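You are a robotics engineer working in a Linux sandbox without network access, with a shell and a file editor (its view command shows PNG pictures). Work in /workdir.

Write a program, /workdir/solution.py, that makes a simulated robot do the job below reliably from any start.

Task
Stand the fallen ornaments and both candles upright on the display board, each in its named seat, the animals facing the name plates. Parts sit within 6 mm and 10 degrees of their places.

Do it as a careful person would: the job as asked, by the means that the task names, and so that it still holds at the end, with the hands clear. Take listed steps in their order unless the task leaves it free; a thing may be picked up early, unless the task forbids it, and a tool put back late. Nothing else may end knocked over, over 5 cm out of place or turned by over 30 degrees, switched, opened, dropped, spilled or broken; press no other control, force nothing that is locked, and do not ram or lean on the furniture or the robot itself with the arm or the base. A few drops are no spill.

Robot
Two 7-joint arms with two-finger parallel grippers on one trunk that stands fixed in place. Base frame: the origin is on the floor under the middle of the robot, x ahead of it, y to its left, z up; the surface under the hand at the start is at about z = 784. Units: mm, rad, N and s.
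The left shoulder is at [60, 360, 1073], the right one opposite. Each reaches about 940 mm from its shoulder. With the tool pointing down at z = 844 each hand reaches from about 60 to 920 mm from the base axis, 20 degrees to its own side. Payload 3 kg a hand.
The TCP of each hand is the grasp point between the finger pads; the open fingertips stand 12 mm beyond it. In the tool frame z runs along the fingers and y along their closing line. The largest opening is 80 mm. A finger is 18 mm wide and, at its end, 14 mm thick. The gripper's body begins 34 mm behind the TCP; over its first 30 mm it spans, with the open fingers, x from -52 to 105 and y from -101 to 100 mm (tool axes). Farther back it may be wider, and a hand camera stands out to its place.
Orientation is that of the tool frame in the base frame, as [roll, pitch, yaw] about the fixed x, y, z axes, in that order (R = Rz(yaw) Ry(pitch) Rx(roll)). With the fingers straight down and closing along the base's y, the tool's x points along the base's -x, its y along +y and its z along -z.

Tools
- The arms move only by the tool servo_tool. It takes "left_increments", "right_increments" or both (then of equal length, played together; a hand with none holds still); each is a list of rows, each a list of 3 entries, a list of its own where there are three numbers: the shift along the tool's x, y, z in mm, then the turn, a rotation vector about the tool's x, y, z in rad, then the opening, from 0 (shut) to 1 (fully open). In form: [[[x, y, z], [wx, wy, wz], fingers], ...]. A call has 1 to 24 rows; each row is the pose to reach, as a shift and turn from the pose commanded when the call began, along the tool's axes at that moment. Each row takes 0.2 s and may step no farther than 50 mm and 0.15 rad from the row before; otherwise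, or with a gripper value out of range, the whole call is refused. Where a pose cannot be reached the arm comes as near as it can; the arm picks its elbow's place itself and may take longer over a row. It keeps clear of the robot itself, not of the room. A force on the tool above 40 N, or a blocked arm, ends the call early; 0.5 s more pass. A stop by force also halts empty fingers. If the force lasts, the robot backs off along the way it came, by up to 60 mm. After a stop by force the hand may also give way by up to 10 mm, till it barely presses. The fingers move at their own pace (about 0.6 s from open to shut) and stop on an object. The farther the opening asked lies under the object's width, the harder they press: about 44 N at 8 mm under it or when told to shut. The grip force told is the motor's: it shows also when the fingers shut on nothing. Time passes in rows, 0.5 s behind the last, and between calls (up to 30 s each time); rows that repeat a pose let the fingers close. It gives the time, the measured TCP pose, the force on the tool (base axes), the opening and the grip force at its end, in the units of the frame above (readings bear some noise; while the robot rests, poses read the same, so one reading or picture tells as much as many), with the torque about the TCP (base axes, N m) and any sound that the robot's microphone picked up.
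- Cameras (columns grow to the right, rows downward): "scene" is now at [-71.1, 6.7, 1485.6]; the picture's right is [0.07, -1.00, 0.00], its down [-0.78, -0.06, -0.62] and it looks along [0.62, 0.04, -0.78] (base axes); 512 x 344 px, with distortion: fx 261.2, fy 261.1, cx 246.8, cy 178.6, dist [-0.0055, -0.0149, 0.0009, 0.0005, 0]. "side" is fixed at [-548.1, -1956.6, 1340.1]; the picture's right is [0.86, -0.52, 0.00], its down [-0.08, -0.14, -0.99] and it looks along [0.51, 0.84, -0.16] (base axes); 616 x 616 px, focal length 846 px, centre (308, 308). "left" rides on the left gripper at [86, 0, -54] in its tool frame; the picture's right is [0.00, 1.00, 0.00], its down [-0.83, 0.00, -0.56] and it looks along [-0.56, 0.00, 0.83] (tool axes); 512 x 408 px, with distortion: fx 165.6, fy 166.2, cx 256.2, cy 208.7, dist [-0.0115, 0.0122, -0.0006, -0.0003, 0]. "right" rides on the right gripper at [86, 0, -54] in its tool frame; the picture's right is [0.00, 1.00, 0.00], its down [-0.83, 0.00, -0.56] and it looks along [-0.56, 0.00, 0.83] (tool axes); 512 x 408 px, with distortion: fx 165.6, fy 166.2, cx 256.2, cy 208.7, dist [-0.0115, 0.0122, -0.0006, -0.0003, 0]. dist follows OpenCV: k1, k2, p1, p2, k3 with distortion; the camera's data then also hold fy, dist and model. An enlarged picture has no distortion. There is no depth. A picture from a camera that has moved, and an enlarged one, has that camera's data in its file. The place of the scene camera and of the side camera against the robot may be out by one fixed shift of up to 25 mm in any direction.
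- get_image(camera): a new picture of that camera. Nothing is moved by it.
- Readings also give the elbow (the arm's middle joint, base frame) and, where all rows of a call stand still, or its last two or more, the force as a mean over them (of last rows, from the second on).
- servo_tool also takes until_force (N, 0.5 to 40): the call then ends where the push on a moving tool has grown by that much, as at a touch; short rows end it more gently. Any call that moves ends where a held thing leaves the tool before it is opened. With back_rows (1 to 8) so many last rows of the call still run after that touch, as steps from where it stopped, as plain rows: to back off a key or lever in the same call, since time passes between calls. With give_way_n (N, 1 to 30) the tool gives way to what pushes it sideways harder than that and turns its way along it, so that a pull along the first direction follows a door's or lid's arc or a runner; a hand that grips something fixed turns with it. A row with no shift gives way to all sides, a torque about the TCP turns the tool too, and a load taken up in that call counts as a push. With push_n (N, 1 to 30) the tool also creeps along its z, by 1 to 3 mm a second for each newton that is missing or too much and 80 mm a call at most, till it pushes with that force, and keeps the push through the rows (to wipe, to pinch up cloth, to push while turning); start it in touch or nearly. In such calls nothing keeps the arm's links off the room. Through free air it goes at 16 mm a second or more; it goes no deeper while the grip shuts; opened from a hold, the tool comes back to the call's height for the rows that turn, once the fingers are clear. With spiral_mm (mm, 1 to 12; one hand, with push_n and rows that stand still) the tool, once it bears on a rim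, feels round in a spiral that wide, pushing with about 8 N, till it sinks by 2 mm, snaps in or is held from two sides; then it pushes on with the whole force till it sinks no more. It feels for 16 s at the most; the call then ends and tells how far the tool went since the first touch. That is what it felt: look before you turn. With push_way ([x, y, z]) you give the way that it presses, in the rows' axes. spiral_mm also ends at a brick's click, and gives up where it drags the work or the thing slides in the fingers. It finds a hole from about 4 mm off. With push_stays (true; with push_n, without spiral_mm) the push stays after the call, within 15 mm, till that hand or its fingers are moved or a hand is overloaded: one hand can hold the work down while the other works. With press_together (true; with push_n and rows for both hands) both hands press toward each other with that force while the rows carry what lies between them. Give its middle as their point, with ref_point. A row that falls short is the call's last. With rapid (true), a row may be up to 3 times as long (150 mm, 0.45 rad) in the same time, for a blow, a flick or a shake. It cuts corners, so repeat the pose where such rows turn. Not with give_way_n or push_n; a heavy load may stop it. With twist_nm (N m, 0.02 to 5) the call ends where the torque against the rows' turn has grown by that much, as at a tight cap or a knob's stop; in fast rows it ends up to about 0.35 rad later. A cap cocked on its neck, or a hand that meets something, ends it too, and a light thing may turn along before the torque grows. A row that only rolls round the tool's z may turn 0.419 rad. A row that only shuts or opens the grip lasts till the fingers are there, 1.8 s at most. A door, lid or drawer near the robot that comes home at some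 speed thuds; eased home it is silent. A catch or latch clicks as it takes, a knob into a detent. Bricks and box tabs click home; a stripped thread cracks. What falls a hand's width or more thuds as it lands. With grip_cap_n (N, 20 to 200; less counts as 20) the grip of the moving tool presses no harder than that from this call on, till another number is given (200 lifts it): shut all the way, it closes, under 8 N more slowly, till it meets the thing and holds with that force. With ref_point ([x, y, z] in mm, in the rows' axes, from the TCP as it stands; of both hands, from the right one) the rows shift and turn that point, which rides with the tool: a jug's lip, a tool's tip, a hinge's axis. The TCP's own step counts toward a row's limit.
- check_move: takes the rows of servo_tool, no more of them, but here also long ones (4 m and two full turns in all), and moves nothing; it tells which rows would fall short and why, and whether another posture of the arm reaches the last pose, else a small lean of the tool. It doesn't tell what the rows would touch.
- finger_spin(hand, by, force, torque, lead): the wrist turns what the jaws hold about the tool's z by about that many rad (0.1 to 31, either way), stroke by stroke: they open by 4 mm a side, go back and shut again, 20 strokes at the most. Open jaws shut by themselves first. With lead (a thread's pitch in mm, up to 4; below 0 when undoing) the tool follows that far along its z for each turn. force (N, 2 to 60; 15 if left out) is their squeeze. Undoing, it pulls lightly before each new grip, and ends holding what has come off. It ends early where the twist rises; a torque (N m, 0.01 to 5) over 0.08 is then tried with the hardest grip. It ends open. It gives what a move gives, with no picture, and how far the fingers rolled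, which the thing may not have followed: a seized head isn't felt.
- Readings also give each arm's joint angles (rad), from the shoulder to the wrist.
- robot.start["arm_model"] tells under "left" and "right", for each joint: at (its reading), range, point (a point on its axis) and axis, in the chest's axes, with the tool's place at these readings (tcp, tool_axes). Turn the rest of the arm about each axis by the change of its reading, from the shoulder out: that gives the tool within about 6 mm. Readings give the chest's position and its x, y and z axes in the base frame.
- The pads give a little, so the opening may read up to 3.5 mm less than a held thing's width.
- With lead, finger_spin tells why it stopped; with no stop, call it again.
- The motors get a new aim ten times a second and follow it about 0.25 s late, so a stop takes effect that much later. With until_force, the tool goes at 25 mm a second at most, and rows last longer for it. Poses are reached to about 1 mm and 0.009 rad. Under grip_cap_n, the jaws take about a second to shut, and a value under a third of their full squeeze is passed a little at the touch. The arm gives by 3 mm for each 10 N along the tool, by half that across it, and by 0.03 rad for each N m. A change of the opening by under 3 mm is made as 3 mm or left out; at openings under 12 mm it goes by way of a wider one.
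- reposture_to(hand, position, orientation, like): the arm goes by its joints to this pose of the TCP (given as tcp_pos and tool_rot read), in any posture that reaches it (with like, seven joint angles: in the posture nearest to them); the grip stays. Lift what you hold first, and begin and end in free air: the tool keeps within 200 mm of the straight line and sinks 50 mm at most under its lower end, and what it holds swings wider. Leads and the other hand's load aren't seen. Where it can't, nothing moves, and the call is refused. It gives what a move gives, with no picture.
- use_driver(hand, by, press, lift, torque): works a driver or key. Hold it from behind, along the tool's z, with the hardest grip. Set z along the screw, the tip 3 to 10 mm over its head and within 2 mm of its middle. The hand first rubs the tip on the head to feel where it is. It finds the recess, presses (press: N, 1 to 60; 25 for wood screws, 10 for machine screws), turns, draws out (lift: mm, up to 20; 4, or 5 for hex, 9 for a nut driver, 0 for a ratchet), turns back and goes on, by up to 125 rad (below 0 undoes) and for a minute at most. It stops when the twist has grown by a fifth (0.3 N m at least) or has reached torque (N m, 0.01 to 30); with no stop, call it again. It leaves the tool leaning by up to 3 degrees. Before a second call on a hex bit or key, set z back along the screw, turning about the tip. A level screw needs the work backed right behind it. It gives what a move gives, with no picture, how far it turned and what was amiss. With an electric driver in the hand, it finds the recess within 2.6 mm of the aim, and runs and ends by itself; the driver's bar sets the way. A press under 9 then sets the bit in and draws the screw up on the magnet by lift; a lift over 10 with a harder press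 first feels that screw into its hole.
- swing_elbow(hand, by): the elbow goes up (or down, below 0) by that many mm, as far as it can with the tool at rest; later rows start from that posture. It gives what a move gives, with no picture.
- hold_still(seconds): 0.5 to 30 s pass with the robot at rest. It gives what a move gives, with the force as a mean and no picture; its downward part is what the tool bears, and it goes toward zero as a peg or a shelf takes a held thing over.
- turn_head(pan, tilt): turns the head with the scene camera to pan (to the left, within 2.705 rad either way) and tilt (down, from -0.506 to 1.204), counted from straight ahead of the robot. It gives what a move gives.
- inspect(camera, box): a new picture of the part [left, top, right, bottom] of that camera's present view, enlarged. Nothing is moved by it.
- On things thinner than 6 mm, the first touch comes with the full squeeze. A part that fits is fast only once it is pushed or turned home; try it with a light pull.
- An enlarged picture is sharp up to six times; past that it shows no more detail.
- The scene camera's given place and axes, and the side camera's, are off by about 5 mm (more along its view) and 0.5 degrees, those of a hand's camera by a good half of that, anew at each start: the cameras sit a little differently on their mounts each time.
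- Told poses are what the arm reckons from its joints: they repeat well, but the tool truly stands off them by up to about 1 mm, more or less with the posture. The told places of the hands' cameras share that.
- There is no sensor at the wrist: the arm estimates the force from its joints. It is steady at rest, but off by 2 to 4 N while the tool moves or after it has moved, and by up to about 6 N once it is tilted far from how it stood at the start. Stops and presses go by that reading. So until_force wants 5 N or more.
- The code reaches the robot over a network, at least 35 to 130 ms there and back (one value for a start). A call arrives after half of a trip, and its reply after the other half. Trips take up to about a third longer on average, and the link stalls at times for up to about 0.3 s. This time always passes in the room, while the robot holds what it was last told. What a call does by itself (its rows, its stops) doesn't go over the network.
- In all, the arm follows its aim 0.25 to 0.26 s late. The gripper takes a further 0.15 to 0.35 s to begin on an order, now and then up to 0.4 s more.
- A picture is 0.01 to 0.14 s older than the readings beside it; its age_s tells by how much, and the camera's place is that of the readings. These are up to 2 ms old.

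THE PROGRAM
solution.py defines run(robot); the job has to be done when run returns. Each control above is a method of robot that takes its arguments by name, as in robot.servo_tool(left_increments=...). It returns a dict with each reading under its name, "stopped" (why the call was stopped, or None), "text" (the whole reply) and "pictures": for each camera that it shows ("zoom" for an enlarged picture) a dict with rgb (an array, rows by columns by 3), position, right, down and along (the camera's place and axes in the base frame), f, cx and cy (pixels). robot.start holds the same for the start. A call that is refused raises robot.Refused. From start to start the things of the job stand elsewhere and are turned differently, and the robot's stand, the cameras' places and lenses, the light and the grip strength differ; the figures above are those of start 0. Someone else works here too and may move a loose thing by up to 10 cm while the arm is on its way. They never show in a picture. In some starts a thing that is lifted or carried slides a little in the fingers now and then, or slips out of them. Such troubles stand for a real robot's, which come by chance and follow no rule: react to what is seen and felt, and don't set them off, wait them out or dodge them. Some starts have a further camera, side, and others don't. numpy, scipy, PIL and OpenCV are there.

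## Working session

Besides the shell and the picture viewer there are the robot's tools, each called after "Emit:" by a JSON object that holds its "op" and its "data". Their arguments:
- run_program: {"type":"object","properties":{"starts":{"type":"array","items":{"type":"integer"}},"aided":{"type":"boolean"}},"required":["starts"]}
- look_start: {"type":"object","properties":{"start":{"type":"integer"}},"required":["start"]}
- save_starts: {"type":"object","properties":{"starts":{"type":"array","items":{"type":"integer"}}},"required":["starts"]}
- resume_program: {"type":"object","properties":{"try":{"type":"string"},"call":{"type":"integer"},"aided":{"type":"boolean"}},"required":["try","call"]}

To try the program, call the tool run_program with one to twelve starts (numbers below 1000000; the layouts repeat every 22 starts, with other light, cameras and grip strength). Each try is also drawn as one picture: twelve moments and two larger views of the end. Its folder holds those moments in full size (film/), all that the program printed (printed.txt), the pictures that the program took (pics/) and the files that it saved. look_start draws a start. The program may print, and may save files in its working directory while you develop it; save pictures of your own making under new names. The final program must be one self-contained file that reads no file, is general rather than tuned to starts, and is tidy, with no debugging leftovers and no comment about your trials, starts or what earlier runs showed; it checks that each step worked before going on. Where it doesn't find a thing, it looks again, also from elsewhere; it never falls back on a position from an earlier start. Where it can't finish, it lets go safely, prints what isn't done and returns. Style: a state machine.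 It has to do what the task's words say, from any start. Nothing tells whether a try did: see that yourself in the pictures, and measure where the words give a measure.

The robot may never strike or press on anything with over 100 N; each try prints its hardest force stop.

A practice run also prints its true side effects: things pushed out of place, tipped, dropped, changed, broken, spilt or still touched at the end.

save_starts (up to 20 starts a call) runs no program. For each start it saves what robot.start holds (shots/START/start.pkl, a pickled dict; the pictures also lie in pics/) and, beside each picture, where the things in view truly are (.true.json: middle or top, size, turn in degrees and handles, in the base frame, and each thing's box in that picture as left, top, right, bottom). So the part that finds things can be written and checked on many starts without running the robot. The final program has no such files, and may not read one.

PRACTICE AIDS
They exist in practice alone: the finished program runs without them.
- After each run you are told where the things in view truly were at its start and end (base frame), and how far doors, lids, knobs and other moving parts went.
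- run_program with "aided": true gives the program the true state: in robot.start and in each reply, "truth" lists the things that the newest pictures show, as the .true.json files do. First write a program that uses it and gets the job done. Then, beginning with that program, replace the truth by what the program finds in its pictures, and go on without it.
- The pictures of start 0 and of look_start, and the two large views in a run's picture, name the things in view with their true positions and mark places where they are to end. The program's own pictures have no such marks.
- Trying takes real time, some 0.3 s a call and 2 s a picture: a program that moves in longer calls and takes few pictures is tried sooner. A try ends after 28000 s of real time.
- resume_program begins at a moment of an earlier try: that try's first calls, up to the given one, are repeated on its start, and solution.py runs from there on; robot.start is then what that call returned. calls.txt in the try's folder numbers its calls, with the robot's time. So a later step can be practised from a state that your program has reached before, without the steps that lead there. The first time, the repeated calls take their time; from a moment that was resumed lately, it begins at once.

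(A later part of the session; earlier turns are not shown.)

```bash
cd /workdir && grep -n "hands" dev/record.py; cat > /tmp/wg.py <<'E'
for n in (7,9,10,11,12,14,15,16,17,18,19,20):
    d=load_rec(f'030_start{n}'); V=d['views']; c=cell_at(d,30); out=[]; last=-9
    for i,r in enumerate(V):
        if 'fitted' in r and r['tag'].startswith('place'):
            H=r['hands']; o={}
            for k,h in c.hands.items():
                tools,links=h.arm.outline(np.array(H[k][2])[None]); o[k]=(tools,np.vstack([links[0],move_balls(tools[0],WRIST_BALLS)]),H[k][1])
            ll=ball_gaps(o['left'][1][None],o['right'][1])[0]
            lg=min((Gripper.at(o[a][2]).boxes.distance(apply(inverse(o[a][0][0]),o[b][1][:,:3]))-o[b][1][:,3]).min() for a,b in(HANDS,HANDS[::-1]))
            if i>last+1: out.append([r['fitted'][0][:3],ll,lg])
            out[-1][1]=min(out[-1][1],ll); out[-1][2]=min(out[-1][2],lg); last=i
    print(n,' '.join(f'{a}:{b:.0f}/{g:.0f}' for a,b,g in out))
E
tools/run.sh /tmp/wg.py
```

```text
12:      things=[(t.name,t.pose) for t in c.things],seats=[t.seat and SEATS.index(t.seat) for t in c.things],freshener=c.freshener,hands={n:(h.tool,h.width,h.joints,h.load and h.load.name,h.load and h.load_pose) for n,h in c.hands.items()}))
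7 pan:153/86 rhi:106/68 lio:105/51 spr:48/44 spr:112/58 can:137/81 can:65/44 tig:142/83 pot:361/280
9 pan:44/54 rhi:88/56 lio:170/126 spr:48/45 spr:111/54 can:96/89 tig:170/110 tig:104/86 tig:105/47 can:103/46 pot:361/279
10 pan:38/49 lio:127/81 spr:65/42 spr:113/54 can:53/48 can:94/44 rhi:66/45 tig:240/212 pot:363/280
11 pan:42/52 rhi:105/67 lio:116/79 spr:47/45 spr:112/55 can:102/46 can:63/54 tig:164/104 pot:362/280
12 pan:59/67 rhi:104/77 lio:101/47 spr:76/88 spr:75/52 can:66/70 can:117/61 tig:115/92 tig:75/41 pot:23/80 pot:357/280
14 pan:42/50 lio:117/77 spr:65/43 spr:111/51 can:94/89 can:101/45 rhi:105/67 tig:144/84 pot:360/278
15 pan:39/50 lio:104/84 spr:65/42 spr:113/55 can:117/80 can:78/68 tig:146/88 tig:88/113 tig:105/47 rhi:106/68 pot:362/279
16 pan:42/54 lio:103/52 spr:64/42 spr:113/57 can:56/64 can:70/60 can:83/64 tig:165/103 pot:363/280
17 pan:43/52 lio:121/73 spr:63/42 spr:114/50 can:56/60 can:78/69 rhi:104/65 tig:169/108 tig:106/80 tig:105/47 pot:361/279
18 pan:46/59 rhi:112/71 lio:119/59 spr:50/86 spr:112/55 can:63/61 tig:190/164 can:110/59 pot:361/279
19 pan:152/79 lio:118/79 spr:31/45 spr:114/54 can:66/73 can:131/72 rhi:80/44 tig:144/81 pot:254/177
20 pan:58/65 lio:129/81 spr:49/87 spr:105/42 can:117/71 can:39/49 rhi:105/80 tig:91/44 tig:78/43 pot:44/65 pot:128/165
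```

```bash
cd /workdir && PYTHONPATH=tools python3 - <<'E'
from sub import *
sub('src/62_reach.py','''    obstacles = Obstacles(room.boxes.boxes + [box for boxes, _ in solids for box in boxes],
                          [room.balls] + [one for _, balls in solids for one in balls])
''','''    swaying = holder.arm.outline(path)[1].reshape(-1, 4) + (0, 0, 0, 18)
    obstacles = Obstacles(room.boxes.boxes + [box for boxes, _ in solids for box in boxes],
                          [room.balls, swaying] + [one for _, balls in solids for one in balls[1:]])
''')
sub('src/80_skills.py','RIM_SEARCH = ((0, 0), (0, 0), (2.5, 0), (-2.5, 0), (0, 2), (0, -2))','RIM_SEARCH = ((0, 0), (0, 0), (2.5, 0), (-2.5, 0), (0, 2), (0, -2), (0, 0))')
sub('src/80_skills.py','''        if not seat or (height < RIM_HEIGHT and sits_in(cell, seat, hand.load_pose)):
''','''        if not seat or (height < RIM_HEIGHT and (sits_in(cell, seat, hand.load_pose) or attempt == len(RIM_SEARCH) - 1)):
''')
E
(timeout 550 tools/run.sh dev/play.py 13 0 2 > /tmp/o1.txt 2>&1 &  timeout 550 tools/run.sh dev/play.py 20 5 8 > /tmp/o2.txt 2>&1; wait); cat /tmp/o1.txt /tmp/o2.txt | cut -c1-170
```

```text
start 13 freshener True
   panda r pass c8.9 at[15. 14. 28.] dir[-0.2 1. 0.2] lean100/9 w53 -> at[-13. 0. 20.] dir[ 0.3 0. -0.9] gap8 pc1.3 c2.1 on0.6 9.2s
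   rhino r pass c9.3 at[16. 12. 30.] dir[-0.2 0.9 0.3] lean110/9 w56 -> at[-14. 0. 22.] dir[ 0.3 0. -0.9] gap9 pc1.1 c2.1 on0.8 7.3s
   lion l pass c11.3 at[-16. 6. 22.] dir[ 0.3 0.9 -0.2] lean81/20 w50 -> at[19. 0. 23.] dir[-0.3 0. -0.9] gap8 pc1.4 c1.9 on0.9 6.1s
   spray l stand c4.8 at[ 0. 12. 73.] dir[ 0. 1. -0.] lean90/3 w36 on0.8 2.4s
   spray l seat c3.3 at[ 0. 8. 63.] dir[ 0. 0.6 -0.8] lean40/40 w36 on1.1 0.4s
   candle l pass c8.3 at[ 0. 8. 36.] dir[0. 0.9 0.5] lean120/32 w50 -> at[ 0. 0. 34.] dir[ 0. 0. -1.] gap5 pc1.3 c1.8 on0.2 14.8s
   candle r seat c1.6 at[ 0. 2. 28.] dir[ 0. 0.2 -1. ] lean10/9 w50 on0.7 2.9s
   -- tiger ('seat', 'stand', 'pass')
   pot r shift c1.3 at[-9. 0. 70.] dir[0.9 0. 0.5] lean120/36 w72 [-15. -30. 0.] on1.1 6.4s
   -- tiger ('seat', 'stand', 'pass')
   pot r shift c1.7 at[-9. 0. 70.] dir[0.9 0. 0.5] lean120/36 w72 [ -5. -30. 0.] on1.7 2.0s
   -- tiger ('seat', 'stand', 'pass')
   -- pot ('shift',)
   tiger r lay c18.0 at[ 5. -9. 37.] dir[-0.2 -1. 0. ] lean90/16 w28 on1.2 4.5s
   tiger l pass c7.8 at[ 31. -12. 29.] dir[-0. -1. 0.] lean90/6 w58 -> at[-18. -0. 24.] dir[ 0.2 0. -1. ] gap9 pc1.0 c2.2 on0.2 7.6s
   -- pot ('seat', 'stand', 'pass')
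   pot r lay c15.3 at[-9. 0. 70.] dir[0.9 0. 0.5] lean120/36 w72 on0.7 3.9s
   pot l pass c10.6 at[-9. 0. 70.] dir[0.9 0. 0.5] lean120/36 w72 -> at[ 7. -0. 62.] dir[-1. 0. -0.2] gap11 pc2.7 c7.3 on2.6 3.5s
undone []
start 0 freshener False
   pot r shift c1.4 at[-9. 0. 70.] dir[0.9 0. 0.5] lean120/36 w72 [-15. -50. 0.] on1.2 0.5s
   panda r pass c8.9 at[15. 14. 28.] dir[-0.2 1. 0.2] lean100/9 w53 -> at[-13. 0. 20.] dir[ 0.3 0. -0.9] gap8 pc1.3 c2.1 on0.6 3.4s
   rhino r pass c9.3 at[16. 12. 30.] dir[-0.2 0.9 0.3] lean110/9 w56 -> at[-14. 0. 22.] dir[ 0.3 0. -0.9] gap9 pc1.1 c2.0 on0.8 4.2s
   lion l pass c11.0 at[-17. 6. 22.] dir[ 0.2 1. -0.2] lean80/11 w50 -> at[19. 0. 23.] dir[-0.3 0. -0.9] gap5 pc2.3 c1.9 on1.0 3.3s
   spray l stand c4.8 at[ 0. 12. 73.] dir[ 0. 1. -0.] lean90/3 w36 on0.7 1.7s
   spray l seat c3.3 at[ 0. 8. 63.] dir[ 0. 0.6 -0.8] lean40/40 w36 on1.1 0.4s
   -- candle ('seat', 'stand', 'pass')
   candle r seat c1.3 at[ 0. 2. 28.] dir[ 0. 0.2 -1. ] lean10/9 w50 on0.5 3.4s
   -- candle ('seat', 'stand', 'pass')
   tiger r pass c11.7 at[ 4. -8. 37.] dir[-0.3 -0.9 0. ] lean90/26 w28 -> at[-18. -0. 24.] dir[ 0.2 0. -1. ] gap3 pc1.5 c4.5 on2.1 3.5s
   -- candle ('seat', 'stand', 'pass')
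   -- pot ('shift',)
   -- candle ('lay',)
   candle l shift c5.8 at[-2. 7. 36.] dir[-0.3 0.8 0.6] lean124/42 w69 [-15. -60. 0.] on1.2 2.9s
   candle l pass c8.4 at[ 0. 8. 36.] dir[0. 0.9 0.5] lean120/32 w50 -> at[ 0. 0. 34.] dir[ 0. 0. -1.] gap5 pc1.3 c2.0 on0.4 9.7s
   pot l pass c15.6 at[-9. 0. 40.] dir[0.9 0. 0.5] lean120/36 w63 -> at[ 7. -0. 62.] dir[-1. 0. -0.2] gap21 pc2.7 c6.3 on2.6 3.8s
undone []
start 2 freshener False
   panda r pass c9.3 at[-15. 10. 26.] dir[0.2 1. 0.2] lean100/11 w52 -> at[15. 0. 20.] dir[-0.3 0. -0.9] gap10 pc1.1 c2.1 on0.7 3.8s
   -- rhino ('seat', 'stand', 'pass')
   lion l pass c10.8 at[-17. 6. 22.] dir[ 0.2 1. -0.2] lean80/11 w50 -> at[19. 0. 23.] dir[-0.3 0. -0.9] gap5 pc2.3 c2.0 on1.1 2.3s
   -- rhino ('seat', 'stand', 'pass')
   spray l stand c4.7 at[ 0. 12. 73.] dir[ 0. 1. -0.] lean90/3 w36 on0.6 1.3s
   -- rhino ('seat', 'stand', 'pass')
   spray l seat c3.3 at[ 0. 8. 63.] dir[ 0. 0.6 -0.8] lean40/40 w36 on1.1 0.8s
   -- rhino ('seat', 'stand', 'pass')
   candle l pass c11.6 at[ 0. 4. 35.] dir[0. 0.8 0.6] lean130/42 w50 -> at[ 0. 0. 34.] dir[ 0. 0. -1.] gap12 pc0.3 c1.5 on0.2 2.7s
   -- rhino ('seat', 'stand', 'pass')
   candle l seat c1.3 at[ 0. 2. 28.] dir[ 0. 0.2 -1. ] lean10/8 w50 on0.6 2.2s
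   -- rhino ('seat', 'stand', 'pass')
   -- tiger ('seat', 'stand', 'pass')
   pot r shift c1.6 at[-9. 0. 70.] dir[0.9 0. 0.5] lean120/36 w72 [-15. -40. 0.] on1.2 0.8s
   rhino r pass c10.2 at[16. 12. 30.] dir[-0.2 0.9 0.3] lean110/9 w56 -> at[-14. 0. 22.] dir[ 0.3 0. -0.9] gap9 pc1.1 c3.6 on1.8 2.9s
   tiger l pass c11.7 at[-0. -8. 37.] dir[-0.5 -0.9 0. ] lean90/36 w28 -> at[-16. -0. 24.] dir[ 0.3 0. -0.9] gap6 pc1.9 c2.1 on0.6 2.0s
   pot l pass c11.4 at[-8. 0. 58.] dir[0.9 0. 0.3] lean110/26 w69 -> at[ 7. -0. 62.] dir[-1. 0. -0.2] gap14 pc2.7 c4.6 on2.7 2.6s
undone []
start 20 freshener False
   pot r shift c1.3 at[-9. 0. 70.] dir[0.9 0. 0.5] lean120/36 w72 [-15. -40. 0.] on1.2 0.7s
   panda r pass c8.9 at[15. 14. 28.] dir[-0.2 1. 0.2] lean100/9 w53 -> at[-13. 0. 20.] dir[ 0.3 0. -0.9] gap8 pc1.3 c2.1 on0.6 8.6s
   rhino r pass c9.3 at[16. 12. 30.] dir[-0.2 0.9 0.3] lean110/9 w56 -> at[-14. 0. 22.] dir[ 0.3 0. -0.9] gap9 pc1.1 c2.1 on0.8 5.7s
   lion l pass c11.9 at[-16. 6. 22.] dir[ 0.3 0.9 -0.2] lean81/20 w50 -> at[-3. 0. 29.] dir[-0.3 0. -0.9] gap6 pc2.9 c2.1 on0.9 17.7s
   spray l stand c4.8 at[ 0. 12. 73.] dir[ 0. 1. -0.] lean90/3 w36 on0.8 2.8s
   spray l seat c3.3 at[ 0. 8. 63.] dir[ 0. 0.6 -0.8] lean40/40 w36 on1.1 0.6s
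   candle l pass c8.3 at[ 0. 8. 36.] dir[0. 0.9 0.5] lean120/32 w50 -> at[ 0. 0. 34.] dir[ 0. 0. -1.] gap5 pc1.3 c1.8 on0.2 19.9s
   candle r seat c1.2 at[ 0. 0. 28.] dir[ 0. 0. -1.] lean0/2 w50 on0.4 2.7s
   -- tiger ('seat', 'stand', 'pass')
   pot r shift c2.1 at[-9. 0. 70.] dir[0.9 0. 0.5] lean120/36 w72 [ -5. -30. 0.] on2.4 7.4s
   -- tiger ('seat', 'stand', 'pass')
   -- pot ('shift',)
   tiger r lay c17.8 at[ 5. -9. 37.] dir[-0.2 -1. 0. ] lean90/16 w28 on0.8 3.7s
   tiger l pass c8.2 at[ -0. -12. 37.] dir[-0.3 -0.9 0. ] lean90/26 w28 -> at[-16. -0. 24.] dir[ 0.3 0. -0.9] gap5 pc2.1 c1.8 on0.5 6.8s
   -- pot ('seat', 'stand', 'pass')
   pot r lay c15.3 at[-9. 0. 70.] dir[0.9 0. 0.5] lean120/36 w72 on0.7 2.6s
   pot l pass c10.6 at[-9. 0. 70.] dir[0.9 0. 0.5] lean120/36 w72 -> at[ 7. -0. 62.] dir[-1. 0. -0.2] gap11 pc2.7 c7.3 on2.6 2.8s
undone []
start 5 freshener False
   panda r pass c9.2 at[15. 14. 28.] dir[-0.2 1. 0.2] lean100/9 w53 -> at[-13. 0. 20.] dir[ 0.3 0. -0.9] gap8 pc1.3 c2.0 on0.5 3.4s
   -- rhino ('seat', 'stand', 'pass')
   lion l pass c12.2 at[-17. 6. 22.] dir[ 0.2 1. -0.2] lean80/11 w50 -> at[ 8. 0. 27.] dir[-0.3 0. -0.9] gap5 pc3.3 c2.9 on1.0 7.0s
   -- rhino ('seat', 'stand', 'pass')
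   spray l stand c4.7 at[ 0. 12. 73.] dir[ 0. 1. -0.] lean90/3 w36 on0.6 1.6s
   -- rhino ('seat', 'stand', 'pass')
   spray l seat c3.3 at[ 0. 8. 63.] dir[ 0. 0.6 -0.8] lean40/40 w36 on1.1 0.9s
   -- rhino ('seat', 'stand', 'pass')
   -- candle ('seat', 'stand', 'pass')
   candle l seat c1.3 at[ 0. 2. 28.] dir[ 0. 0.2 -1. ] lean10/9 w50 on0.5 3.4s
   -- rhino ('seat', 'stand', 'pass')
   -- candle ('seat', 'stand', 'pass')
   -- tiger ('seat', 'stand', 'pass')
   pot r shift c1.7 at[-9. 0. 70.] dir[0.9 0. 0.5] lean120/36 w72 [-15. -50. 0.] on1.3 1.2s
   rhino r pass c10.0 at[16. 12. 30.] dir[-0.2 0.9 0.3] lean110/9 w56 -> at[-14. 0. 22.] dir[ 0.3 0. -0.9] gap9 pc1.1 c3.2 on1.8 3.4s
   -- candle ('seat', 'stand', 'pass')
   tiger l pass c14.2 at[28. -5. 29.] dir[-0.5 -0.9 0. ] lean90/36 w58 -> at[-4. -0. 24.] dir[ 0.2 0. -1. ] gap9 pc0.7 c1.5 on0.2 4.8s
   -- candle ('seat', 'stand', 'pass')
   -- pot ('shift',)
   -- candle ('lay',)
   candle l shift c3.2 at[-2. 12. 35.] dir[-0.2 0.9 0.3] lean107/22 w68 [-15. -30. 0.] on0.7 2.2s
   candle l pass c8.1 at[ 0. 8. 36.] dir[0. 0.9 0.5] lean120/32 w50 -> at[ 0. 0. 34.] dir[ 0. 0. -1.] gap5 pc1.3 c1.8 on0.2 6.6s
   pot l pass c9.9 at[-9. 0. 70.] dir[0.9 0. 0.5] lean120/36 w72 -> at[ 7. -0. 62.] dir[-1. 0. -0.2] gap11 pc2.7 c4.7 on2.7 3.0s
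undone []
start 8 freshener False
   pot l shift c1.4 at[-9. 0. 70.] dir[0.9 0. 0.5] lean120/36 w72 [-15. -50. 0.] on1.2 0.4s
   panda r pass c9.3 at[-15. 10. 26.] dir[0.2 1. 0.2] lean100/11 w52 -> at[15. 0. 20.] dir[-0.3 0. -0.9] gap10 pc1.1 c2.1 on0.7 2.7s
   rhino r pass c9.3 at[16. 12. 30.] dir[-0.2 0.9 0.3] lean110/9 w56 -> at[-14. 0. 22.] dir[ 0.3 0. -0.9] gap9 pc1.1 c1.9 on0.7 4.0s
   lion l pass c11.9 at[-16. 6. 22.] dir[ 0.3 0.9 -0.2] lean81/20 w50 -> at[-3. 0. 29.] dir[-0.3 0. -0.9] gap6 pc2.9 c2.2 on1.0 5.5s
   spray l stand c4.7 at[ 0. 12. 73.] dir[ 0. 1. -0.] lean90/3 w36 on0.7 0.9s
   spray l seat c3.3 at[ 0. 8. 63.] dir[ 0. 0.6 -0.8] lean40/40 w36 on1.1 0.4s
   candle l pass c8.0 at[ 0. 8. 36.] dir[0. 0.9 0.5] lean120/32 w50 -> at[ 0. 0. 34.] dir[ 0. 0. -1.] gap5 pc1.3 c1.6 on0.2 3.7s
   candle l seat c1.3 at[ 0. 2. 28.] dir[ 0. 0.2 -1. ] lean10/9 w50 on0.6 1.5s
   tiger l pass c14.3 at[28. -5. 29.] dir[-0.5 -0.9 0. ] lean90/36 w58 -> at[-4. -0. 24.] dir[ 0.2 0. -1. ] gap9 pc0.7 c1.5 on0.2 1.7s
   pot l pass c9.9 at[-9. 0. 70.] dir[0.9 0. 0.5] lean120/36 w72 -> at[ 7. -0. 62.] dir[-1. 0. -0.2] gap11 pc2.7 c4.7 on2.7 1.9s
undone []
```

```bash
cd /workdir && tools/build.sh dev/record.py dev/trace.py && rm -rf /tmp/src_bak_031 && cp -r src /tmp/src_bak_031 && python3 -m pyflakes solution.py 2>/dev/null | head; df -h /workdir | tail -1
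```

```text
2572 /workdir/solution.py
/dev/vda        252G  4.1G   78G   6% /
```

Emit:
{"op": "run_program", "data": {"starts": [0,1,2,3,4,5,6,8,13,16,20,21], "aided": true}}

```text
start 0: the program ran to its end; ended at 1204 s after 733 calls; force stops 0; side effects: none; picture: runs/031_start0/film.png
truly, at the start (base frame, mm): room spray bottle middle [678.0, 117.0, 806.0], turned -84.0 degrees; toy panda middle [678.0, 1.0, 807.0], turned -1.0 degrees; toy rhino middle [680.0, -116.0, 809.0], turned -170.0 degrees; gold candle middle [834.0, 128.0, 809.0], turned -79.0 degrees; gold candle middle [795.0, -38.0, 815.0], turned -87.0 degrees; toy lion middle [674.0, 228.0, 803.0], turned 7.0 degrees; toy tiger middle [858.0, -136.0, 801.0], turned 158.0 degrees; artificial flower pot middle [763.0, -325.0, 877.0], turned -104.0 degrees; lighter trigger middle [472.0, 793.0, 794.0], slid to -0.0 (shut 0.0, open 7.0); gas lighter middle [475.0, 762.0, 794.0], turned -90.0 degrees; candle snuffer middle [537.0, 608.0, 802.0], turned -88.0 degrees; display board middle [518.0, -35.0, 792.0], turned -90.0 degrees; sponge middle [615.0, 760.0, 800.0]
truly, at the end (base frame, mm): room spray bottle middle [530.0, 254.0, 849.0], turned 180.0 degrees; toy panda middle [516.0, 171.0, 823.0], turned 180.0 degrees; toy rhino middle [516.0, 88.0, 823.0], turned 180.0 degrees; gold candle middle [529.0, 5.0, 826.0], turned -54.0 degrees; gold candle middle [529.0, -77.0, 826.0], turned -97.0 degrees; toy lion middle [522.0, -159.0, 826.0], turned -180.0 degrees; toy tiger middle [521.0, -237.0, 825.0], turned -179.0 degrees; artificial flower pot middle [489.0, -282.0, 958.0], turned 180.0 degrees; candle snuffer middle [537.0, 608.0, 802.0], turned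 -88.0 degrees
truly, parts that move: lighter trigger slides from 0 (shut) to 7 (open) mm: -0 at the start, -0 to -0 on the way, -0 at the end; air freshener lid turns from 0 (shut) to 92 (open) degrees: -0 at the start, -0 to -0 on the way, -0 at the end; socket switch turns from -6 (shut) to 6 (open) degrees: -6 at the start, -6 to -6 on the way, -6 at the end; small spray bottle trigger turns from 0 (shut) to 20 (open) degrees: -0 at the start, -0 to -0 on the way, -0 at the end; air freshener lid catch slides from 0 (shut) to 4 (open) mm: -0 at the start, -0 to -0 on the way, -0 at the end; spray button slides from 0 (shut) to 2 (open) mm: -0 at the start, -0 to -0 on the way, -0 at the end
the panda stands in its seat
the lion stands in its seat
pick: the right hand met 31 mm in place of the rhino's 42 mm
pick: the right hand met 32 mm in place of the rhino's 42 mm
the rhino stands in its seat
the spray stands in its seat
the candle stands in its seat
the tiger stands in its seat
verify: the candle does not stand in its seat
the pot stands in its seat
All things stand in their seats.

start 1: the program ran to its end; ended at 985 s after 617 calls; force stops 0; side effects: none; picture: runs/031_start1/film.png
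truly, at the start (base frame, mm): room spray bottle middle [673.0, 214.0, 806.0], turned -86.0 degrees; toy panda middle [670.0, 99.0, 807.0], turned -3.0 degrees; toy rhino middle [668.0, -19.0, 809.0], turned -172.0 degrees; gold candle middle [840.0, 207.0, 809.0], turned -89.0 degrees; gold candle middle [813.0, 97.0, 815.0], turned -61.0 degrees; toy lion middle [673.0, 326.0, 803.0], turned 5.0 degrees; toy tiger middle [852.0, -15.0, 801.0], turned 171.0 degrees; artificial flower pot middle [763.0, -225.0, 877.0], turned -104.0 degrees; display board middle [518.0, 65.0, 792.0], turned -90.0 degrees; lighter trigger middle [472.0, 893.0, 794.0], slid to -0.0 (shut 0.0, open 7.0); gas lighter middle [475.0, 862.0, 794.0], turned -90.0 degrees; candle snuffer middle [537.0, 708.0, 802.0], turned -88.0 degrees; top desk drawer middle [389.0, 816.0, 647.0], slid to 0.0 (shut 0.0, open 360.0); flat tray middle [671.0, 153.0, 788.0], turned -91.0 degrees
truly, at the end (base frame, mm): room spray bottle middle [530.0, 354.0, 849.0], turned 0.0 degrees; toy panda middle [515.0, 271.0, 823.0], turned 179.0 degrees; toy rhino middle [516.0, 189.0, 823.0], turned 180.0 degrees; gold candle middle [528.0, 22.0, 826.0], turned 65.0 degrees; gold candle middle [528.0, 106.0, 826.0], turned -1.0 degrees; toy lion middle [523.0, -59.0, 826.0], turned 179.0 degrees; toy tiger middle [521.0, -135.0, 825.0], turned 180.0 degrees; artificial flower pot middle [488.0, -182.0, 958.0], turned 179.0 degrees
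truly, parts that move: lighter trigger slides from 0 (shut) to 7 (open) mm: -0 at the start, -0 to -0 on the way, -0 at the end; top desk drawer slides from 0 (shut) to 360 (open) mm: 0 at the start, 0 to 0 on the way, 0 at the end; air freshener lid turns from 0 (shut) to 92 (open) degrees: -0 at the start, -0 to -0 on the way, -0 at the end; air freshener lid catch slides from 0 (shut) to 4 (open) mm: -0 at the start, -0 to -0 on the way, -0 at the end; socket switch turns from -6 (shut) to 6 (open) degrees: -6 at the start, -6 to -6 on the way, -6 at the end; air freshener switch slides from 0 (shut) to 14 (open) mm: 0 at the start, 0 to 0 on the way, 0 at the end; small spray bottle trigger turns from 0 (shut) to 20 (open) degrees: -0 at the start, -0 to -0 on the way, -0 at the end
the panda stands in its seat
the lion stands in its seat
the spray stands in its seat
the candle stands in its seat
the candle stands in its seat
the rhino stands in its seat
the tiger stands in its seat
solution.py:2327: UserWarning: Gimbal lock detected. Setting third angle to zero since it is not possible to uniquely determine all angles.
  state = state()
the pot stands in its seat
All things stand in their seats.

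start 2: the program ran to its end; ended at 1162 s after 720 calls; force stops 0; side effects: none; picture: runs/031_start2/film.png
truly, at the start (base frame, mm): room spray bottle middle [681.0, 213.0, 806.0], turned -84.0 degrees; toy panda middle [680.0, 98.0, 807.0], turned -1.0 degrees; toy rhino middle [681.0, -20.0, 809.0], turned -171.0 degrees; gold candle middle [822.0, 230.0, 809.0], turned -84.0 degrees; gold candle middle [816.0, 81.0, 815.0], turned -113.0 degrees; toy lion middle [678.0, 325.0, 803.0], turned 6.0 degrees; toy tiger middle [851.0, -22.0, 801.0], turned 164.0 degrees; artificial flower pot middle [763.0, -225.0, 877.0], turned -104.0 degrees; lighter trigger middle [472.0, 893.0, 794.0], slid to -0.0 (shut 0.0, open 7.0); display board middle [518.0, 65.0, 792.0], turned -90.0 degrees; candle snuffer middle [537.0, 708.0, 802.0], turned -88.0 degrees; gas lighter middle [475.0, 862.0, 794.0], turned -90.0 degrees
truly, at the end (base frame, mm): room spray bottle middle [529.0, 354.0, 849.0], turned 0.0 degrees; toy panda middle [515.0, 272.0, 823.0], turned 180.0 degrees; toy rhino middle [516.0, 188.0, 823.0], turned -180.0 degrees; gold candle middle [529.0, 23.0, 826.0], turned 66.0 degrees; gold candle middle [529.0, 107.0, 826.0], turned -123.0 degrees; toy lion middle [521.0, -57.0, 826.0], turned 177.0 degrees; toy tiger middle [521.0, -134.0, 825.0], turned 180.0 degrees; artificial flower pot middle [489.0, -182.0, 958.0], turned 180.0 degrees
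truly, parts that move: lighter trigger slides from 0 (shut) to 7 (open) mm: -0 at the start, -0 to -0 on the way, -0 at the end; air freshener lid catch slides from 0 (shut) to 4 (open) mm: -0 at the start, -0 to -0 on the way, -0 at the end; air freshener lid turns from 0 (shut) to 92 (open) degrees: -0 at the start, -0 to -0 on the way, -0 at the end; small spray bottle trigger turns from 0 (shut) to 20 (open) degrees: -0 at the start, -0 to -0 on the way, -0 at the end; air freshener switch slides from 0 (shut) to 14 (open) mm: 0 at the start, 0 to 0 on the way, 0 at the end; socket switch turns from -6 (shut) to 6 (open) degrees: -6 at the start, -6 to -6 on the way, -6 at the end
the panda stands in its seat
the lion stands in its seat
the spray stands in its seat
the candle stands in its seat
the candle stands in its seat
the rhino stands in its seat
place: the tiger slipped out of the right hand
the tiger stands in its seat
the pot stands in its seat
All things stand in their seats.

start 3: the program ran to its end; ended at 1086 s after 678 calls; force stops 0; side effects: none; picture: runs/031_start3/film.png
truly, at the start (base frame, mm): room spray bottle middle [679.0, 190.0, 806.0], turned -85.0 degrees; toy panda middle [677.0, 75.0, 807.0], turned -2.0 degrees; toy rhino middle [677.0, -43.0, 809.0], turned -171.0 degrees; gold candle middle [833.0, 207.0, 809.0], turned -86.0 degrees; gold candle middle [809.0, 63.0, 815.0], turned -107.0 degrees; toy lion middle [677.0, 302.0, 803.0], turned 6.0 degrees; toy tiger middle [852.0, -46.0, 801.0], turned 165.0 degrees; artificial flower pot middle [763.0, -225.0, 877.0], turned -104.0 degrees; display board middle [518.0, 65.0, 792.0], turned -90.0 degrees; lighter trigger middle [472.0, 893.0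, 794.0], slid to -0.0 (shut 0.0, open 7.0); candle snuffer middle [537.0, 709.0, 802.0], turned -88.0 degrees; gas lighter middle [475.0, 863.0, 794.0], turned -90.0 degrees
truly, at the end (base frame, mm): room spray bottle middle [530.0, 354.0, 849.0], turned -90.0 degrees; toy panda middle [515.0, 272.0, 823.0], turned -180.0 degrees; toy rhino middle [517.0, 188.0, 823.0], turned -180.0 degrees; gold candle middle [529.0, 23.0, 826.0], turned -84.0 degrees; gold candle middle [529.0, 107.0, 826.0], turned -117.0 degrees; toy lion middle [522.0, -58.0, 826.0], turned 179.0 degrees; toy tiger middle [521.0, -135.0, 825.0], turned -180.0 degrees; artificial flower pot middle [489.0, -182.0, 958.0], turned 180.0 degrees
truly, parts that move: lighter trigger slides from 0 (shut) to 7 (open) mm: -0 at the start, -0 to -0 on the way, -0 at the end; air freshener lid turns from 0 (shut) to 92 (open) degrees: -0 at the start, -0 to -0 on the way, -0 at the end; air freshener lid catch slides from 0 (shut) to 4 (open) mm: -0 at the start, -0 to -0 on the way, -0 at the end; spray button slides from 0 (shut) to 2 (open) mm: -0 at the start, -0 to -0 on the way, -0 at the end; socket switch turns from -6 (shut) to 6 (open) degrees: -6 at the start, -6 to -6 on the way, -6 at the end; air freshener switch slides from 0 (shut) to 14 (open) mm: 0 at the start, 0 to 0 on the way, 0 at the end; small spray bottle trigger turns from 0 (shut) to 20 (open) degrees: -0 at the start, -0 to -0 on the way, -0 at the end
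the panda stands in its seat
lift: the rhino slipped out of the right hand
the rhino stands in its seat
the lion stands in its seat
place: the spray slipped out of the left hand
the spray stands in its seat
the candle stands in its seat
the tiger stands in its seat
the candle stands in its seat
the pot stands in its seat
All things stand in their seats.

start 4: the program ran to its end; ended at 1046 s after 655 calls; force stops 0; side effects: none; picture: runs/031_start4/film.png
truly, at the start (base frame, mm): room spray bottle middle [675.0, 187.0, 806.0], turned -84.0 degrees; toy panda middle [675.0, 72.0, 807.0], turned -1.0 degrees; toy rhino middle [677.0, -45.0, 809.0], turned -170.0 degrees; gold candle middle [823.0, 206.0, 809.0], turned -110.0 degrees; gold candle middle [830.0, 116.0, 815.0], turned -69.0 degrees; toy lion middle [671.0, 299.0, 803.0], turned 7.0 degrees; toy tiger middle [862.0, -24.0, 801.0], turned 156.0 degrees; artificial flower pot middle [763.0, -225.0, 877.0], turned -104.0 degrees; display board middle [518.0, 65.0, 792.0], turned -90.0 degrees; flat tray middle [674.0, 126.0, 788.0], turned -89.0 degrees; lighter trigger middle [472.0, 893.0, 794.0], slid to -0.0 (shut 0.0, open 7.0); candle snuffer middle [537.0, 708.0, 802.0], turned -88.0 degrees; gas lighter middle [475.0, 862.0, 794.0], turned -90.0 degrees
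truly, at the end (base frame, mm): room spray bottle middle [530.0, 354.0, 849.0], turned 0.0 degrees; toy panda middle [515.0, 271.0, 823.0], turned 180.0 degrees; toy rhino middle [517.0, 188.0, 823.0], turned 180.0 degrees; gold candle middle [529.0, 23.0, 826.0], turned 28.0 degrees; gold candle middle [528.0, 107.0, 826.0], turned -59.0 degrees; toy lion middle [521.0, -58.0, 826.0], turned -180.0 degrees; toy tiger middle [521.0, -135.0, 825.0], turned -180.0 degrees; artificial flower pot middle [489.0, -182.0, 958.0], turned 179.0 degrees
truly, parts that move: lighter trigger slides from 0 (shut) to 7 (open) mm: -0 at the start, -0 to -0 on the way, -0 at the end; air freshener lid turns from 0 (shut) to 92 (open) degrees: -0 at the start, -0 to -0 on the way, -0 at the end; socket switch turns from -6 (shut) to 6 (open) degrees: -6 at the start, -6 to -6 on the way, -6 at the end; small spray bottle trigger turns from 0 (shut) to 20 (open) degrees: -0 at the start, -0 to -0 on the way, -0 at the end; spray button slides from 0 (shut) to 2 (open) mm: -0 at the start, -0 to -0 on the way, -0 at the end; air freshener lid catch slides from 0 (shut) to 4 (open) mm: -0 at the start, -0 to -0 on the way, -0 at the end
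the panda stands in its seat
the lion stands in its seat
the spray stands in its seat
the candle stands in its seat
the candle stands in its seat
the rhino stands in its seat
the tiger stands in its seat
the pot stands in its seat
All things stand in their seats.

start 5: the program ran to its end; ended at 1059 s after 672 calls; force stops 0; side effects: none; picture: runs/031_start5/film.png
truly, at the start (base frame, mm): room spray bottle middle [677.0, 185.0, 806.0], turned -84.0 degrees; toy panda middle [677.0, 70.0, 807.0], turned -1.0 degrees; toy rhino middle [678.0, -48.0, 809.0], turned -171.0 degrees; gold candle middle [841.0, 238.0, 809.0], turned -116.0 degrees; gold candle middle [798.0, 65.0, 815.0], turned -94.0 degrees; toy lion middle [674.0, 297.0, 803.0], turned 6.0 degrees; toy tiger middle [869.0, -29.0, 801.0], turned 165.0 degrees; artificial flower pot middle [763.0, -225.0, 877.0], turned -104.0 degrees; lighter trigger middle [472.0, 893.0, 794.0], slid to -0.0 (shut 0.0, open 7.0); candle snuffer middle [537.0, 708.0, 802.0], turned -88.0 degrees; gas lighter middle [475.0, 862.0, 794.0], turned -90.0 degrees; display board middle [518.0, 65.0, 792.0], turned -90.0 degrees
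truly, at the end (base frame, mm): room spray bottle middle [529.0, 354.0, 849.0], turned 0.0 degrees; toy panda middle [516.0, 272.0, 823.0], turned -180.0 degrees; toy rhino middle [517.0, 189.0, 823.0], turned 180.0 degrees; gold candle middle [529.0, 23.0, 826.0], turned 5.0 degrees; gold candle middle [529.0, 106.0, 826.0], turned -104.0 degrees; toy lion middle [522.0, -58.0, 826.0], turned -180.0 degrees; toy tiger middle [521.0, -134.0, 825.0], turned 180.0 degrees; artificial flower pot middle [489.0, -183.0, 958.0], turned 179.0 degrees
truly, parts that move: lighter trigger slides from 0 (shut) to 7 (open) mm: -0 at the start, -0 to -0 on the way, -0 at the end; air freshener lid turns from 0 (shut) to 92 (open) degrees: -0 at the start, -0 to -0 on the way, -0 at the end; socket switch turns from -6 (shut) to 6 (open) degrees: -6 at the start, -6 to -6 on the way, -6 at the end; small spray bottle trigger turns from 0 (shut) to 20 (open) degrees: -0 at the start, -0 to -0 on the way, -0 at the end; air freshener lid catch slides from 0 (shut) to 4 (open) mm: -0 at the start, -0 to -0 on the way, -0 at the end; spray button slides from 0 (shut) to 2 (open) mm: -0 at the start, -0 to -0 on the way, -0 at the end
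the panda stands in its seat
the lion stands in its seat
pick: the spray is not where it was
the spray stands in its seat
the candle stands in its seat
the candle stands in its seat
the rhino stands in its seat
the tiger stands in its seat
the pot stands in its seat
All things stand in their seats.

start 6: the program ran to its end; ended at 979 s after 626 calls; force stops 0; side effects: none; picture: runs/031_start6/film.png
truly, at the start (base frame, mm): room spray bottle middle [674.0, 191.0, 806.0], turned -85.0 degrees; toy panda middle [672.0, 75.0, 807.0], turned -2.0 degrees; toy rhino middle [671.0, -42.0, 809.0], turned -172.0 degrees; gold candle middle [824.0, 162.0, 809.0], turned -88.0 degrees; gold candle middle [812.0, 79.0, 815.0], turned -52.0 degrees; toy lion middle [672.0, 303.0, 803.0], turned 6.0 degrees; toy tiger middle [855.0, -24.0, 801.0], turned 174.0 degrees; artificial flower pot middle [763.0, -225.0, 877.0], turned -104.0 degrees; lighter trigger middle [472.0, 893.0, 794.0], slid to -0.0 (shut 0.0, open 7.0); display board middle [518.0, 65.0, 792.0], turned -90.0 degrees; candle snuffer middle [537.0, 709.0, 802.0], turned -88.0 degrees; gas lighter middle [475.0, 863.0, 794.0], turned -90.0 degrees; top desk drawer middle [389.0, 816.0, 647.0], slid to 0.0 (shut 0.0, open 360.0); flat tray middle [672.0, 130.0, 788.0], turned -90.0 degrees
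truly, at the end (base frame, mm): room spray bottle middle [530.0, 355.0, 849.0], turned 0.0 degrees; toy panda middle [516.0, 271.0, 823.0], turned 180.0 degrees; toy rhino middle [517.0, 189.0, 823.0], turned 180.0 degrees; gold candle middle [529.0, 23.0, 826.0], turned -54.0 degrees; gold candle middle [528.0, 106.0, 826.0], turned -53.0 degrees; toy lion middle [522.0, -58.0, 826.0], turned 180.0 degrees; toy tiger middle [521.0, -136.0, 825.0], turned -179.0 degrees; artificial flower pot middle [489.0, -182.0, 958.0], turned 180.0 degrees
truly, parts that move: lighter trigger slides from 0 (shut) to 7 (open) mm: -0 at the start, -0 to -0 on the way, -0 at the end; top desk drawer slides from 0 (shut) to 360 (open) mm: 0 at the start, 0 to 0 on the way, 0 at the end; air freshener lid catch slides from 0 (shut) to 4 (open) mm: -0 at the start, -0 to -0 on the way, -0 at the end; air freshener lid turns from 0 (shut) to 92 (open) degrees: -0 at the start, -0 to -0 on the way, -0 at the end; spray button slides from 0 (shut) to 2 (open) mm: -0 at the start, -0 to -0 on the way, -0 at the end; socket switch turns from -6 (shut) to 6 (open) degrees: -6 at the start, -6 to -6 on the way, -6 at the end
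the panda stands in its seat
the lion stands in its seat
the spray stands in its seat
the candle stands in its seat
the candle stands in its seat
the rhino stands in its seat
the tiger stands in its seat
the pot stands in its seat
All things stand in their seats.

start 8: the program ran to its end; ended at 1078 s after 660 calls; force stops 0; side effects: none; picture: runs/031_start8/film.png
truly, at the start (base frame, mm): room spray bottle middle [673.0, 205.0, 806.0], turned -86.0 degrees; toy panda middle [670.0, 90.0, 807.0], turned -3.0 degrees; toy rhino middle [668.0, -28.0, 809.0], turned -172.0 degrees; gold candle middle [800.0, 203.0, 809.0], turned -98.0 degrees; gold candle middle [798.0, 73.0, 815.0], turned -65.0 degrees; toy lion middle [672.0, 317.0, 803.0], turned 5.0 degrees; toy tiger middle [870.0, -36.0, 801.0], turned 157.0 degrees; artificial flower pot middle [763.0, -225.0, 877.0], turned -104.0 degrees; lighter trigger middle [472.0, 893.0, 794.0], slid to -0.0 (shut 0.0, open 7.0); candle snuffer middle [537.0, 708.0, 802.0], turned -88.0 degrees; gas lighter middle [475.0, 862.0, 794.0], turned -90.0 degrees; display board middle [518.0, 65.0, 792.0], turned -90.0 degrees
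truly, at the end (base frame, mm): room spray bottle middle [530.0, 353.0, 849.0], turned -1.0 degrees; toy panda middle [515.0, 271.0, 823.0], turned -180.0 degrees; toy rhino middle [516.0, 188.0, 823.0], turned 179.0 degrees; gold candle middle [529.0, 23.0, 826.0], turned -54.0 degrees; gold candle middle [529.0, 106.0, 826.0], turned -5.0 degrees; toy lion middle [522.0, -57.0, 826.0], turned 179.0 degrees; toy tiger middle [521.0, -134.0, 825.0], turned 180.0 degrees; artificial flower pot middle [489.0, -182.0, 958.0], turned 180.0 degrees
truly, parts that move: lighter trigger slides from 0 (shut) to 7 (open) mm: -0 at the start, -0 to -0 on the way, -0 at the end; small spray bottle trigger turns from 0 (shut) to 20 (open) degrees: -0 at the start, -0 to -0 on the way, -0 at the end; air freshener lid turns from 0 (shut) to 92 (open) degrees: -0 at the start, -0 to -0 on the way, -0 at the end; socket switch turns from -6 (shut) to 6 (open) degrees: -6 at the start, -6 to -6 on the way, -6 at the end
the panda stands in its seat
the lion stands in its seat
the spray stands in its seat
the candle stands in its seat
the candle stands in its seat
the rhino stands in its seat
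the tiger stands in its seat
the pot stands in its seat
All things stand in their seats.

start 13: the program ran to its end; ended at 1309 s after 802 calls; force stops 0; side effects: none; picture: runs/031_start13/film.png
truly, at the start (base frame, mm): room spray bottle middle [676.0, 73.0, 806.0], turned -84.0 degrees; toy panda middle [676.0, -42.0, 807.0], turned -1.0 degrees; toy rhino middle [677.0, -159.0, 809.0], turned -171.0 degrees; gold candle middle [825.0, 90.0, 809.0], turned -53.0 degrees; gold candle middle [797.0, -65.0, 815.0], turned -86.0 degrees; toy lion middle [673.0, 185.0, 803.0], turned 6.0 degrees; toy tiger middle [852.0, -157.0, 801.0], turned 168.0 degrees; artificial flower pot middle [763.0, -375.0, 877.0], turned -104.0 degrees; flat tray middle [675.0, 12.0, 788.0], turned -89.0 degrees; air freshener lid catch middle [889.0, 217.0, 992.0], slid to -0.0 (shut 0.0, open 4.0); display board middle [518.0, -85.0, 792.0], turned -90.0 degrees; spray button middle [906.0, 220.0, 996.0], slid to -0.0 (shut 0.0, open 2.0); air freshener lid middle [879.0, 216.0, 892.0], turned to -0.0 degrees (shut 0.0, open 92.0); air freshener middle [899.0, 219.0, 890.0], turned -80.0 degrees; refill can middle [903.0, 218.0, 867.0], turned -74.0 degrees; socket switch middle [941.0, -97.0, 854.0], turned to -6.0 degrees (shut -6.0, open 6.0)
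truly, at the end (base frame, mm): room spray bottle middle [529.0, 204.0, 849.0], turned 0.0 degrees; toy panda middle [515.0, 121.0, 823.0], turned -180.0 degrees; toy rhino middle [516.0, 38.0, 823.0], turned 180.0 degrees; gold candle middle [529.0, -127.0, 826.0], turned 6.0 degrees; gold candle middle [529.0, -44.0, 826.0], turned -76.0 degrees; toy lion middle [522.0, -209.0, 826.0], turned -179.0 degrees; toy tiger middle [521.0, -284.0, 825.0], turned -180.0 degrees; artificial flower pot middle [489.0, -332.0, 958.0], turned 179.0 degrees; candle snuffer middle [537.0, 558.0, 802.0], turned -88.0 degrees
truly, parts that move: air freshener lid catch slides from 0 (shut) to 4 (open) mm: -0 at the start, -0 to -0 on the way, -0 at the end; spray button slides from 0 (shut) to 2 (open) mm: -0 at the start, -0 to -0 on the way, -0 at the end; air freshener lid turns from 0 (shut) to 92 (open) degrees: -0 at the start, -0 to -0 on the way, -0 at the end; socket switch turns from -6 (shut) to 6 (open) degrees: -6 at the start, -6 to -6 on the way, -6 at the end; air freshener switch slides from 0 (shut) to 14 (open) mm: 0 at the start, 0 to 0 on the way, 0 at the end
the panda stands in its seat
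the rhino stands in its seat
the lion stands in its seat
the spray stands in its seat
the candle stands in its seat
the candle stands in its seat
the tiger stands in its seat
abandon: there was no way on for the pot
the pot stands in its seat
All things stand in their seats.

start 16: the program ran to its end; ended at 924 s after 569 calls; force stops 0; side effects: none; picture: runs/031_start16/film.png
truly, at the start (base frame, mm): room spray bottle middle [674.0, 191.0, 806.0], turned -85.0 degrees; toy panda middle [672.0, 75.0, 807.0], turned -2.0 degrees; toy rhino middle [671.0, -42.0, 809.0], turned -172.0 degrees; gold candle middle [824.0, 199.0, 809.0], turned -89.0 degrees; gold candle middle [816.0, 75.0, 815.0], turned -74.0 degrees; toy lion middle [672.0, 302.0, 803.0], turned 6.0 degrees; toy tiger middle [852.0, -52.0, 801.0], turned 171.0 degrees; artificial flower pot middle [763.0, -225.0, 877.0], turned -104.0 degrees; display board middle [518.0, 65.0, 792.0], turned -90.0 degrees; lighter trigger middle [472.0, 893.0, 794.0], slid to -0.0 (shut 0.0, open 7.0); candle snuffer middle [537.0, 708.0, 802.0], turned -88.0 degrees; gas lighter middle [475.0, 862.0, 794.0], turned -90.0 degrees; flat tray middle [672.0, 130.0, 788.0], turned -90.0 degrees
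truly, at the end (base frame, mm): room spray bottle middle [529.0, 353.0, 849.0], turned 0.0 degrees; toy panda middle [515.0, 272.0, 823.0], turned 180.0 degrees; toy rhino middle [516.0, 188.0, 823.0], turned 180.0 degrees; gold candle middle [528.0, 23.0, 826.0], turned 66.0 degrees; gold candle middle [528.0, 107.0, 826.0], turned -74.0 degrees; toy lion middle [522.0, -58.0, 826.0], turned 180.0 degrees; toy tiger middle [521.0, -136.0, 825.0], turned -179.0 degrees; artificial flower pot middle [489.0, -181.0, 958.0], turned 179.0 degrees
truly, parts that move: lighter trigger slides from 0 (shut) to 7 (open) mm: -0 at the start, -0 to -0 on the way, -0 at the end; air freshener lid turns from 0 (shut) to 92 (open) degrees: -0 at the start, -0 to -0 on the way, -0 at the end; spray button slides from 0 (shut) to 2 (open) mm: -0 at the start, -0 to -0 on the way, -0 at the end; small spray bottle trigger turns from 0 (shut) to 20 (open) degrees: -0 at the start, -0 to -0 on the way, -0 at the end; socket switch turns from -6 (shut) to 6 (open) degrees: -6 at the start, -6 to -6 on the way, -6 at the end; air freshener lid catch slides from 0 (shut) to 4 (open) mm: -0 at the start, -0 to -0 on the way, -0 at the end
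the panda stands in its seat
the rhino stands in its seat
the lion stands in its seat
the spray stands in its seat
the candle stands in its seat
the candle stands in its seat
the tiger stands in its seat
the pot stands in its seat
All things stand in their seats.

start 20: the program ran to its end; ended at 1181 s after 733 calls; force stops 0; side effects: none; picture: runs/031_start20/film.png
truly, at the start (base frame, mm): room spray bottle middle [674.0, 41.0, 806.0], turned -85.0 degrees; toy panda middle [672.0, -75.0, 807.0], turned -2.0 degrees; toy rhino middle [671.0, -192.0, 809.0], turned -172.0 degrees; gold candle middle [823.0, 64.0, 809.0], turned -65.0 degrees; gold candle middle [786.0, -62.0, 815.0], turned -86.0 degrees; toy lion middle [672.0, 152.0, 803.0], turned 6.0 degrees; toy tiger middle [857.0, -184.0, 801.0], turned 163.0 degrees; artificial flower pot middle [763.0, -375.0, 877.0], turned -104.0 degrees; lighter trigger middle [472.0, 743.0, 794.0], slid to -0.0 (shut 0.0, open 7.0); gas lighter middle [475.0, 712.0, 794.0], turned -90.0 degrees; candle snuffer middle [537.0, 558.0, 802.0], turned -88.0 degrees; sponge middle [615.0, 710.0, 800.0]; top desk drawer middle [389.0, 666.0, 647.0], slid to 0.0 (shut 0.0, open 360.0); refill can middle [670.0, 600.0, 854.0], turned -80.0 degrees; display board middle [518.0, -85.0, 792.0], turned -90.0 degrees; mug middle [625.0, 855.0, 831.0], turned -160.0 degrees
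truly, at the end (base frame, mm): room spray bottle middle [529.0, 205.0, 849.0], turned -180.0 degrees; toy panda middle [515.0, 121.0, 823.0], turned 180.0 degrees; toy rhino middle [516.0, 38.0, 823.0], turned -180.0 degrees; gold candle middle [529.0, -127.0, 826.0], turned -54.0 degrees; gold candle middle [529.0, -45.0, 826.0], turned -86.0 degrees; toy lion middle [523.0, -208.0, 826.0], turned 180.0 degrees; toy tiger middle [521.0, -285.0, 825.0], turned 180.0 degrees; artificial flower pot middle [489.0, -332.0, 958.0], turned 180.0 degrees; candle snuffer middle [537.0, 558.0, 802.0], turned -88.0 degrees
truly, parts that move: lighter trigger slides from 0 (shut) to 7 (open) mm: -0 at the start, -0 to -0 on the way, -0 at the end; top desk drawer slides from 0 (shut) to 360 (open) mm: 0 at the start, 0 to 0 on the way, 0 at the end; air freshener lid turns from 0 (shut) to 92 (open) degrees: -0 at the start, -0 to -0 on the way, -0 at the end; air freshener lid catch slides from 0 (shut) to 4 (open) mm: -0 at the start, -0 to -0 on the way, -0 at the end; spray button slides from 0 (shut) to 2 (open) mm: -0 at the start, -0 to -0 on the way, -0 at the end; socket switch turns from -6 (shut) to 6 (open) degrees: -6 at the start, -6 to -6 on the way, -6 at the end; air freshener switch slides from 0 (shut) to 14 (open) mm: 0 at the start, 0 to 0 on the way, 0 at the end
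choose: the panda is not where it was
the panda stands in its seat
the lion stands in its seat
the spray stands in its seat
the candle stands in its seat
the candle stands in its seat
the rhino stands in its seat
the tiger stands in its seat
the pot stands in its seat
All things stand in their seats.

start 21: the program ran to its end; ended at 2025 s after 1324 calls; force stops 1, the hardest at 40 N; side effects: none; picture: runs/031_start21/film.png
truly, at the start (base frame, mm): room spray bottle middle [674.0, 191.0, 806.0], turned -85.0 degrees; toy panda middle [672.0, 75.0, 807.0], turned -2.0 degrees; toy rhino middle [671.0, -42.0, 809.0], turned -172.0 degrees; gold candle middle [828.0, 243.0, 809.0], turned -49.0 degrees; gold candle middle [799.0, 116.0, 815.0], turned -87.0 degrees; toy lion middle [672.0, 302.0, 803.0], turned 6.0 degrees; toy tiger middle [868.0, -25.0, 801.0], turned 154.0 degrees; artificial flower pot middle [763.0, -225.0, 877.0], turned -104.0 degrees; display board middle [518.0, 65.0, 792.0], turned -90.0 degrees; candle snuffer middle [537.0, 708.0, 802.0], turned -88.0 degrees; gas lighter middle [475.0, 862.0, 794.0], turned -90.0 degrees
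truly, at the end (base frame, mm): room spray bottle middle [529.0, 354.0, 849.0], turned 0.0 degrees; toy panda middle [515.0, 272.0, 823.0], turned -180.0 degrees; toy rhino middle [516.0, 189.0, 823.0], turned -180.0 degrees; gold candle middle [529.0, 24.0, 826.0], turned 36.0 degrees; gold candle middle [529.0, 107.0, 826.0], turned -117.0 degrees; toy lion middle [523.0, -58.0, 826.0], turned -178.0 degrees; toy tiger middle [369.0, -95.0, 801.0], turned 150.0 degrees; artificial flower pot middle [576.0, -190.0, 958.0], turned 90.0 degrees
truly, parts that move: air freshener lid turns from 0 (shut) to 92 (open) degrees: -0 at the start, -0 to -0 on the way, -0 at the end; socket switch turns from -6 (shut) to 6 (open) degrees: -6 at the start, -6 to -6 on the way, -6 at the end; air freshener switch slides from 0 (shut) to 14 (open) mm: 0 at the start, 0 to 0 on the way, 0 at the end; small spray bottle trigger turns from 0 (shut) to 20 (open) degrees: -0 at the start, -0 to -0 on the way, -0 at the end; air freshener lid catch slides from 0 (shut) to 4 (open) mm: -0 at the start, -0 to -0 on the way, -0 at the end; spray button slides from 0 (shut) to 2 (open) mm: -0 at the start, -0 to -0 on the way, -0 at the end
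the panda stands in its seat
the rhino stands in its seat
the lion stands in its seat
the spray stands in its seat
the candle stands in its seat
the candle stands in its seat
the tiger stands in its seat
pass_on: the pot slipped out of the left hand
pick: the left hand met something on its way to the pot
choose: the pot is not where it was
pick: the left hand met something on its way to the pot
pick: the right hand met something on its way to the pot
the pot stands in its seat
Not done: tiger
```

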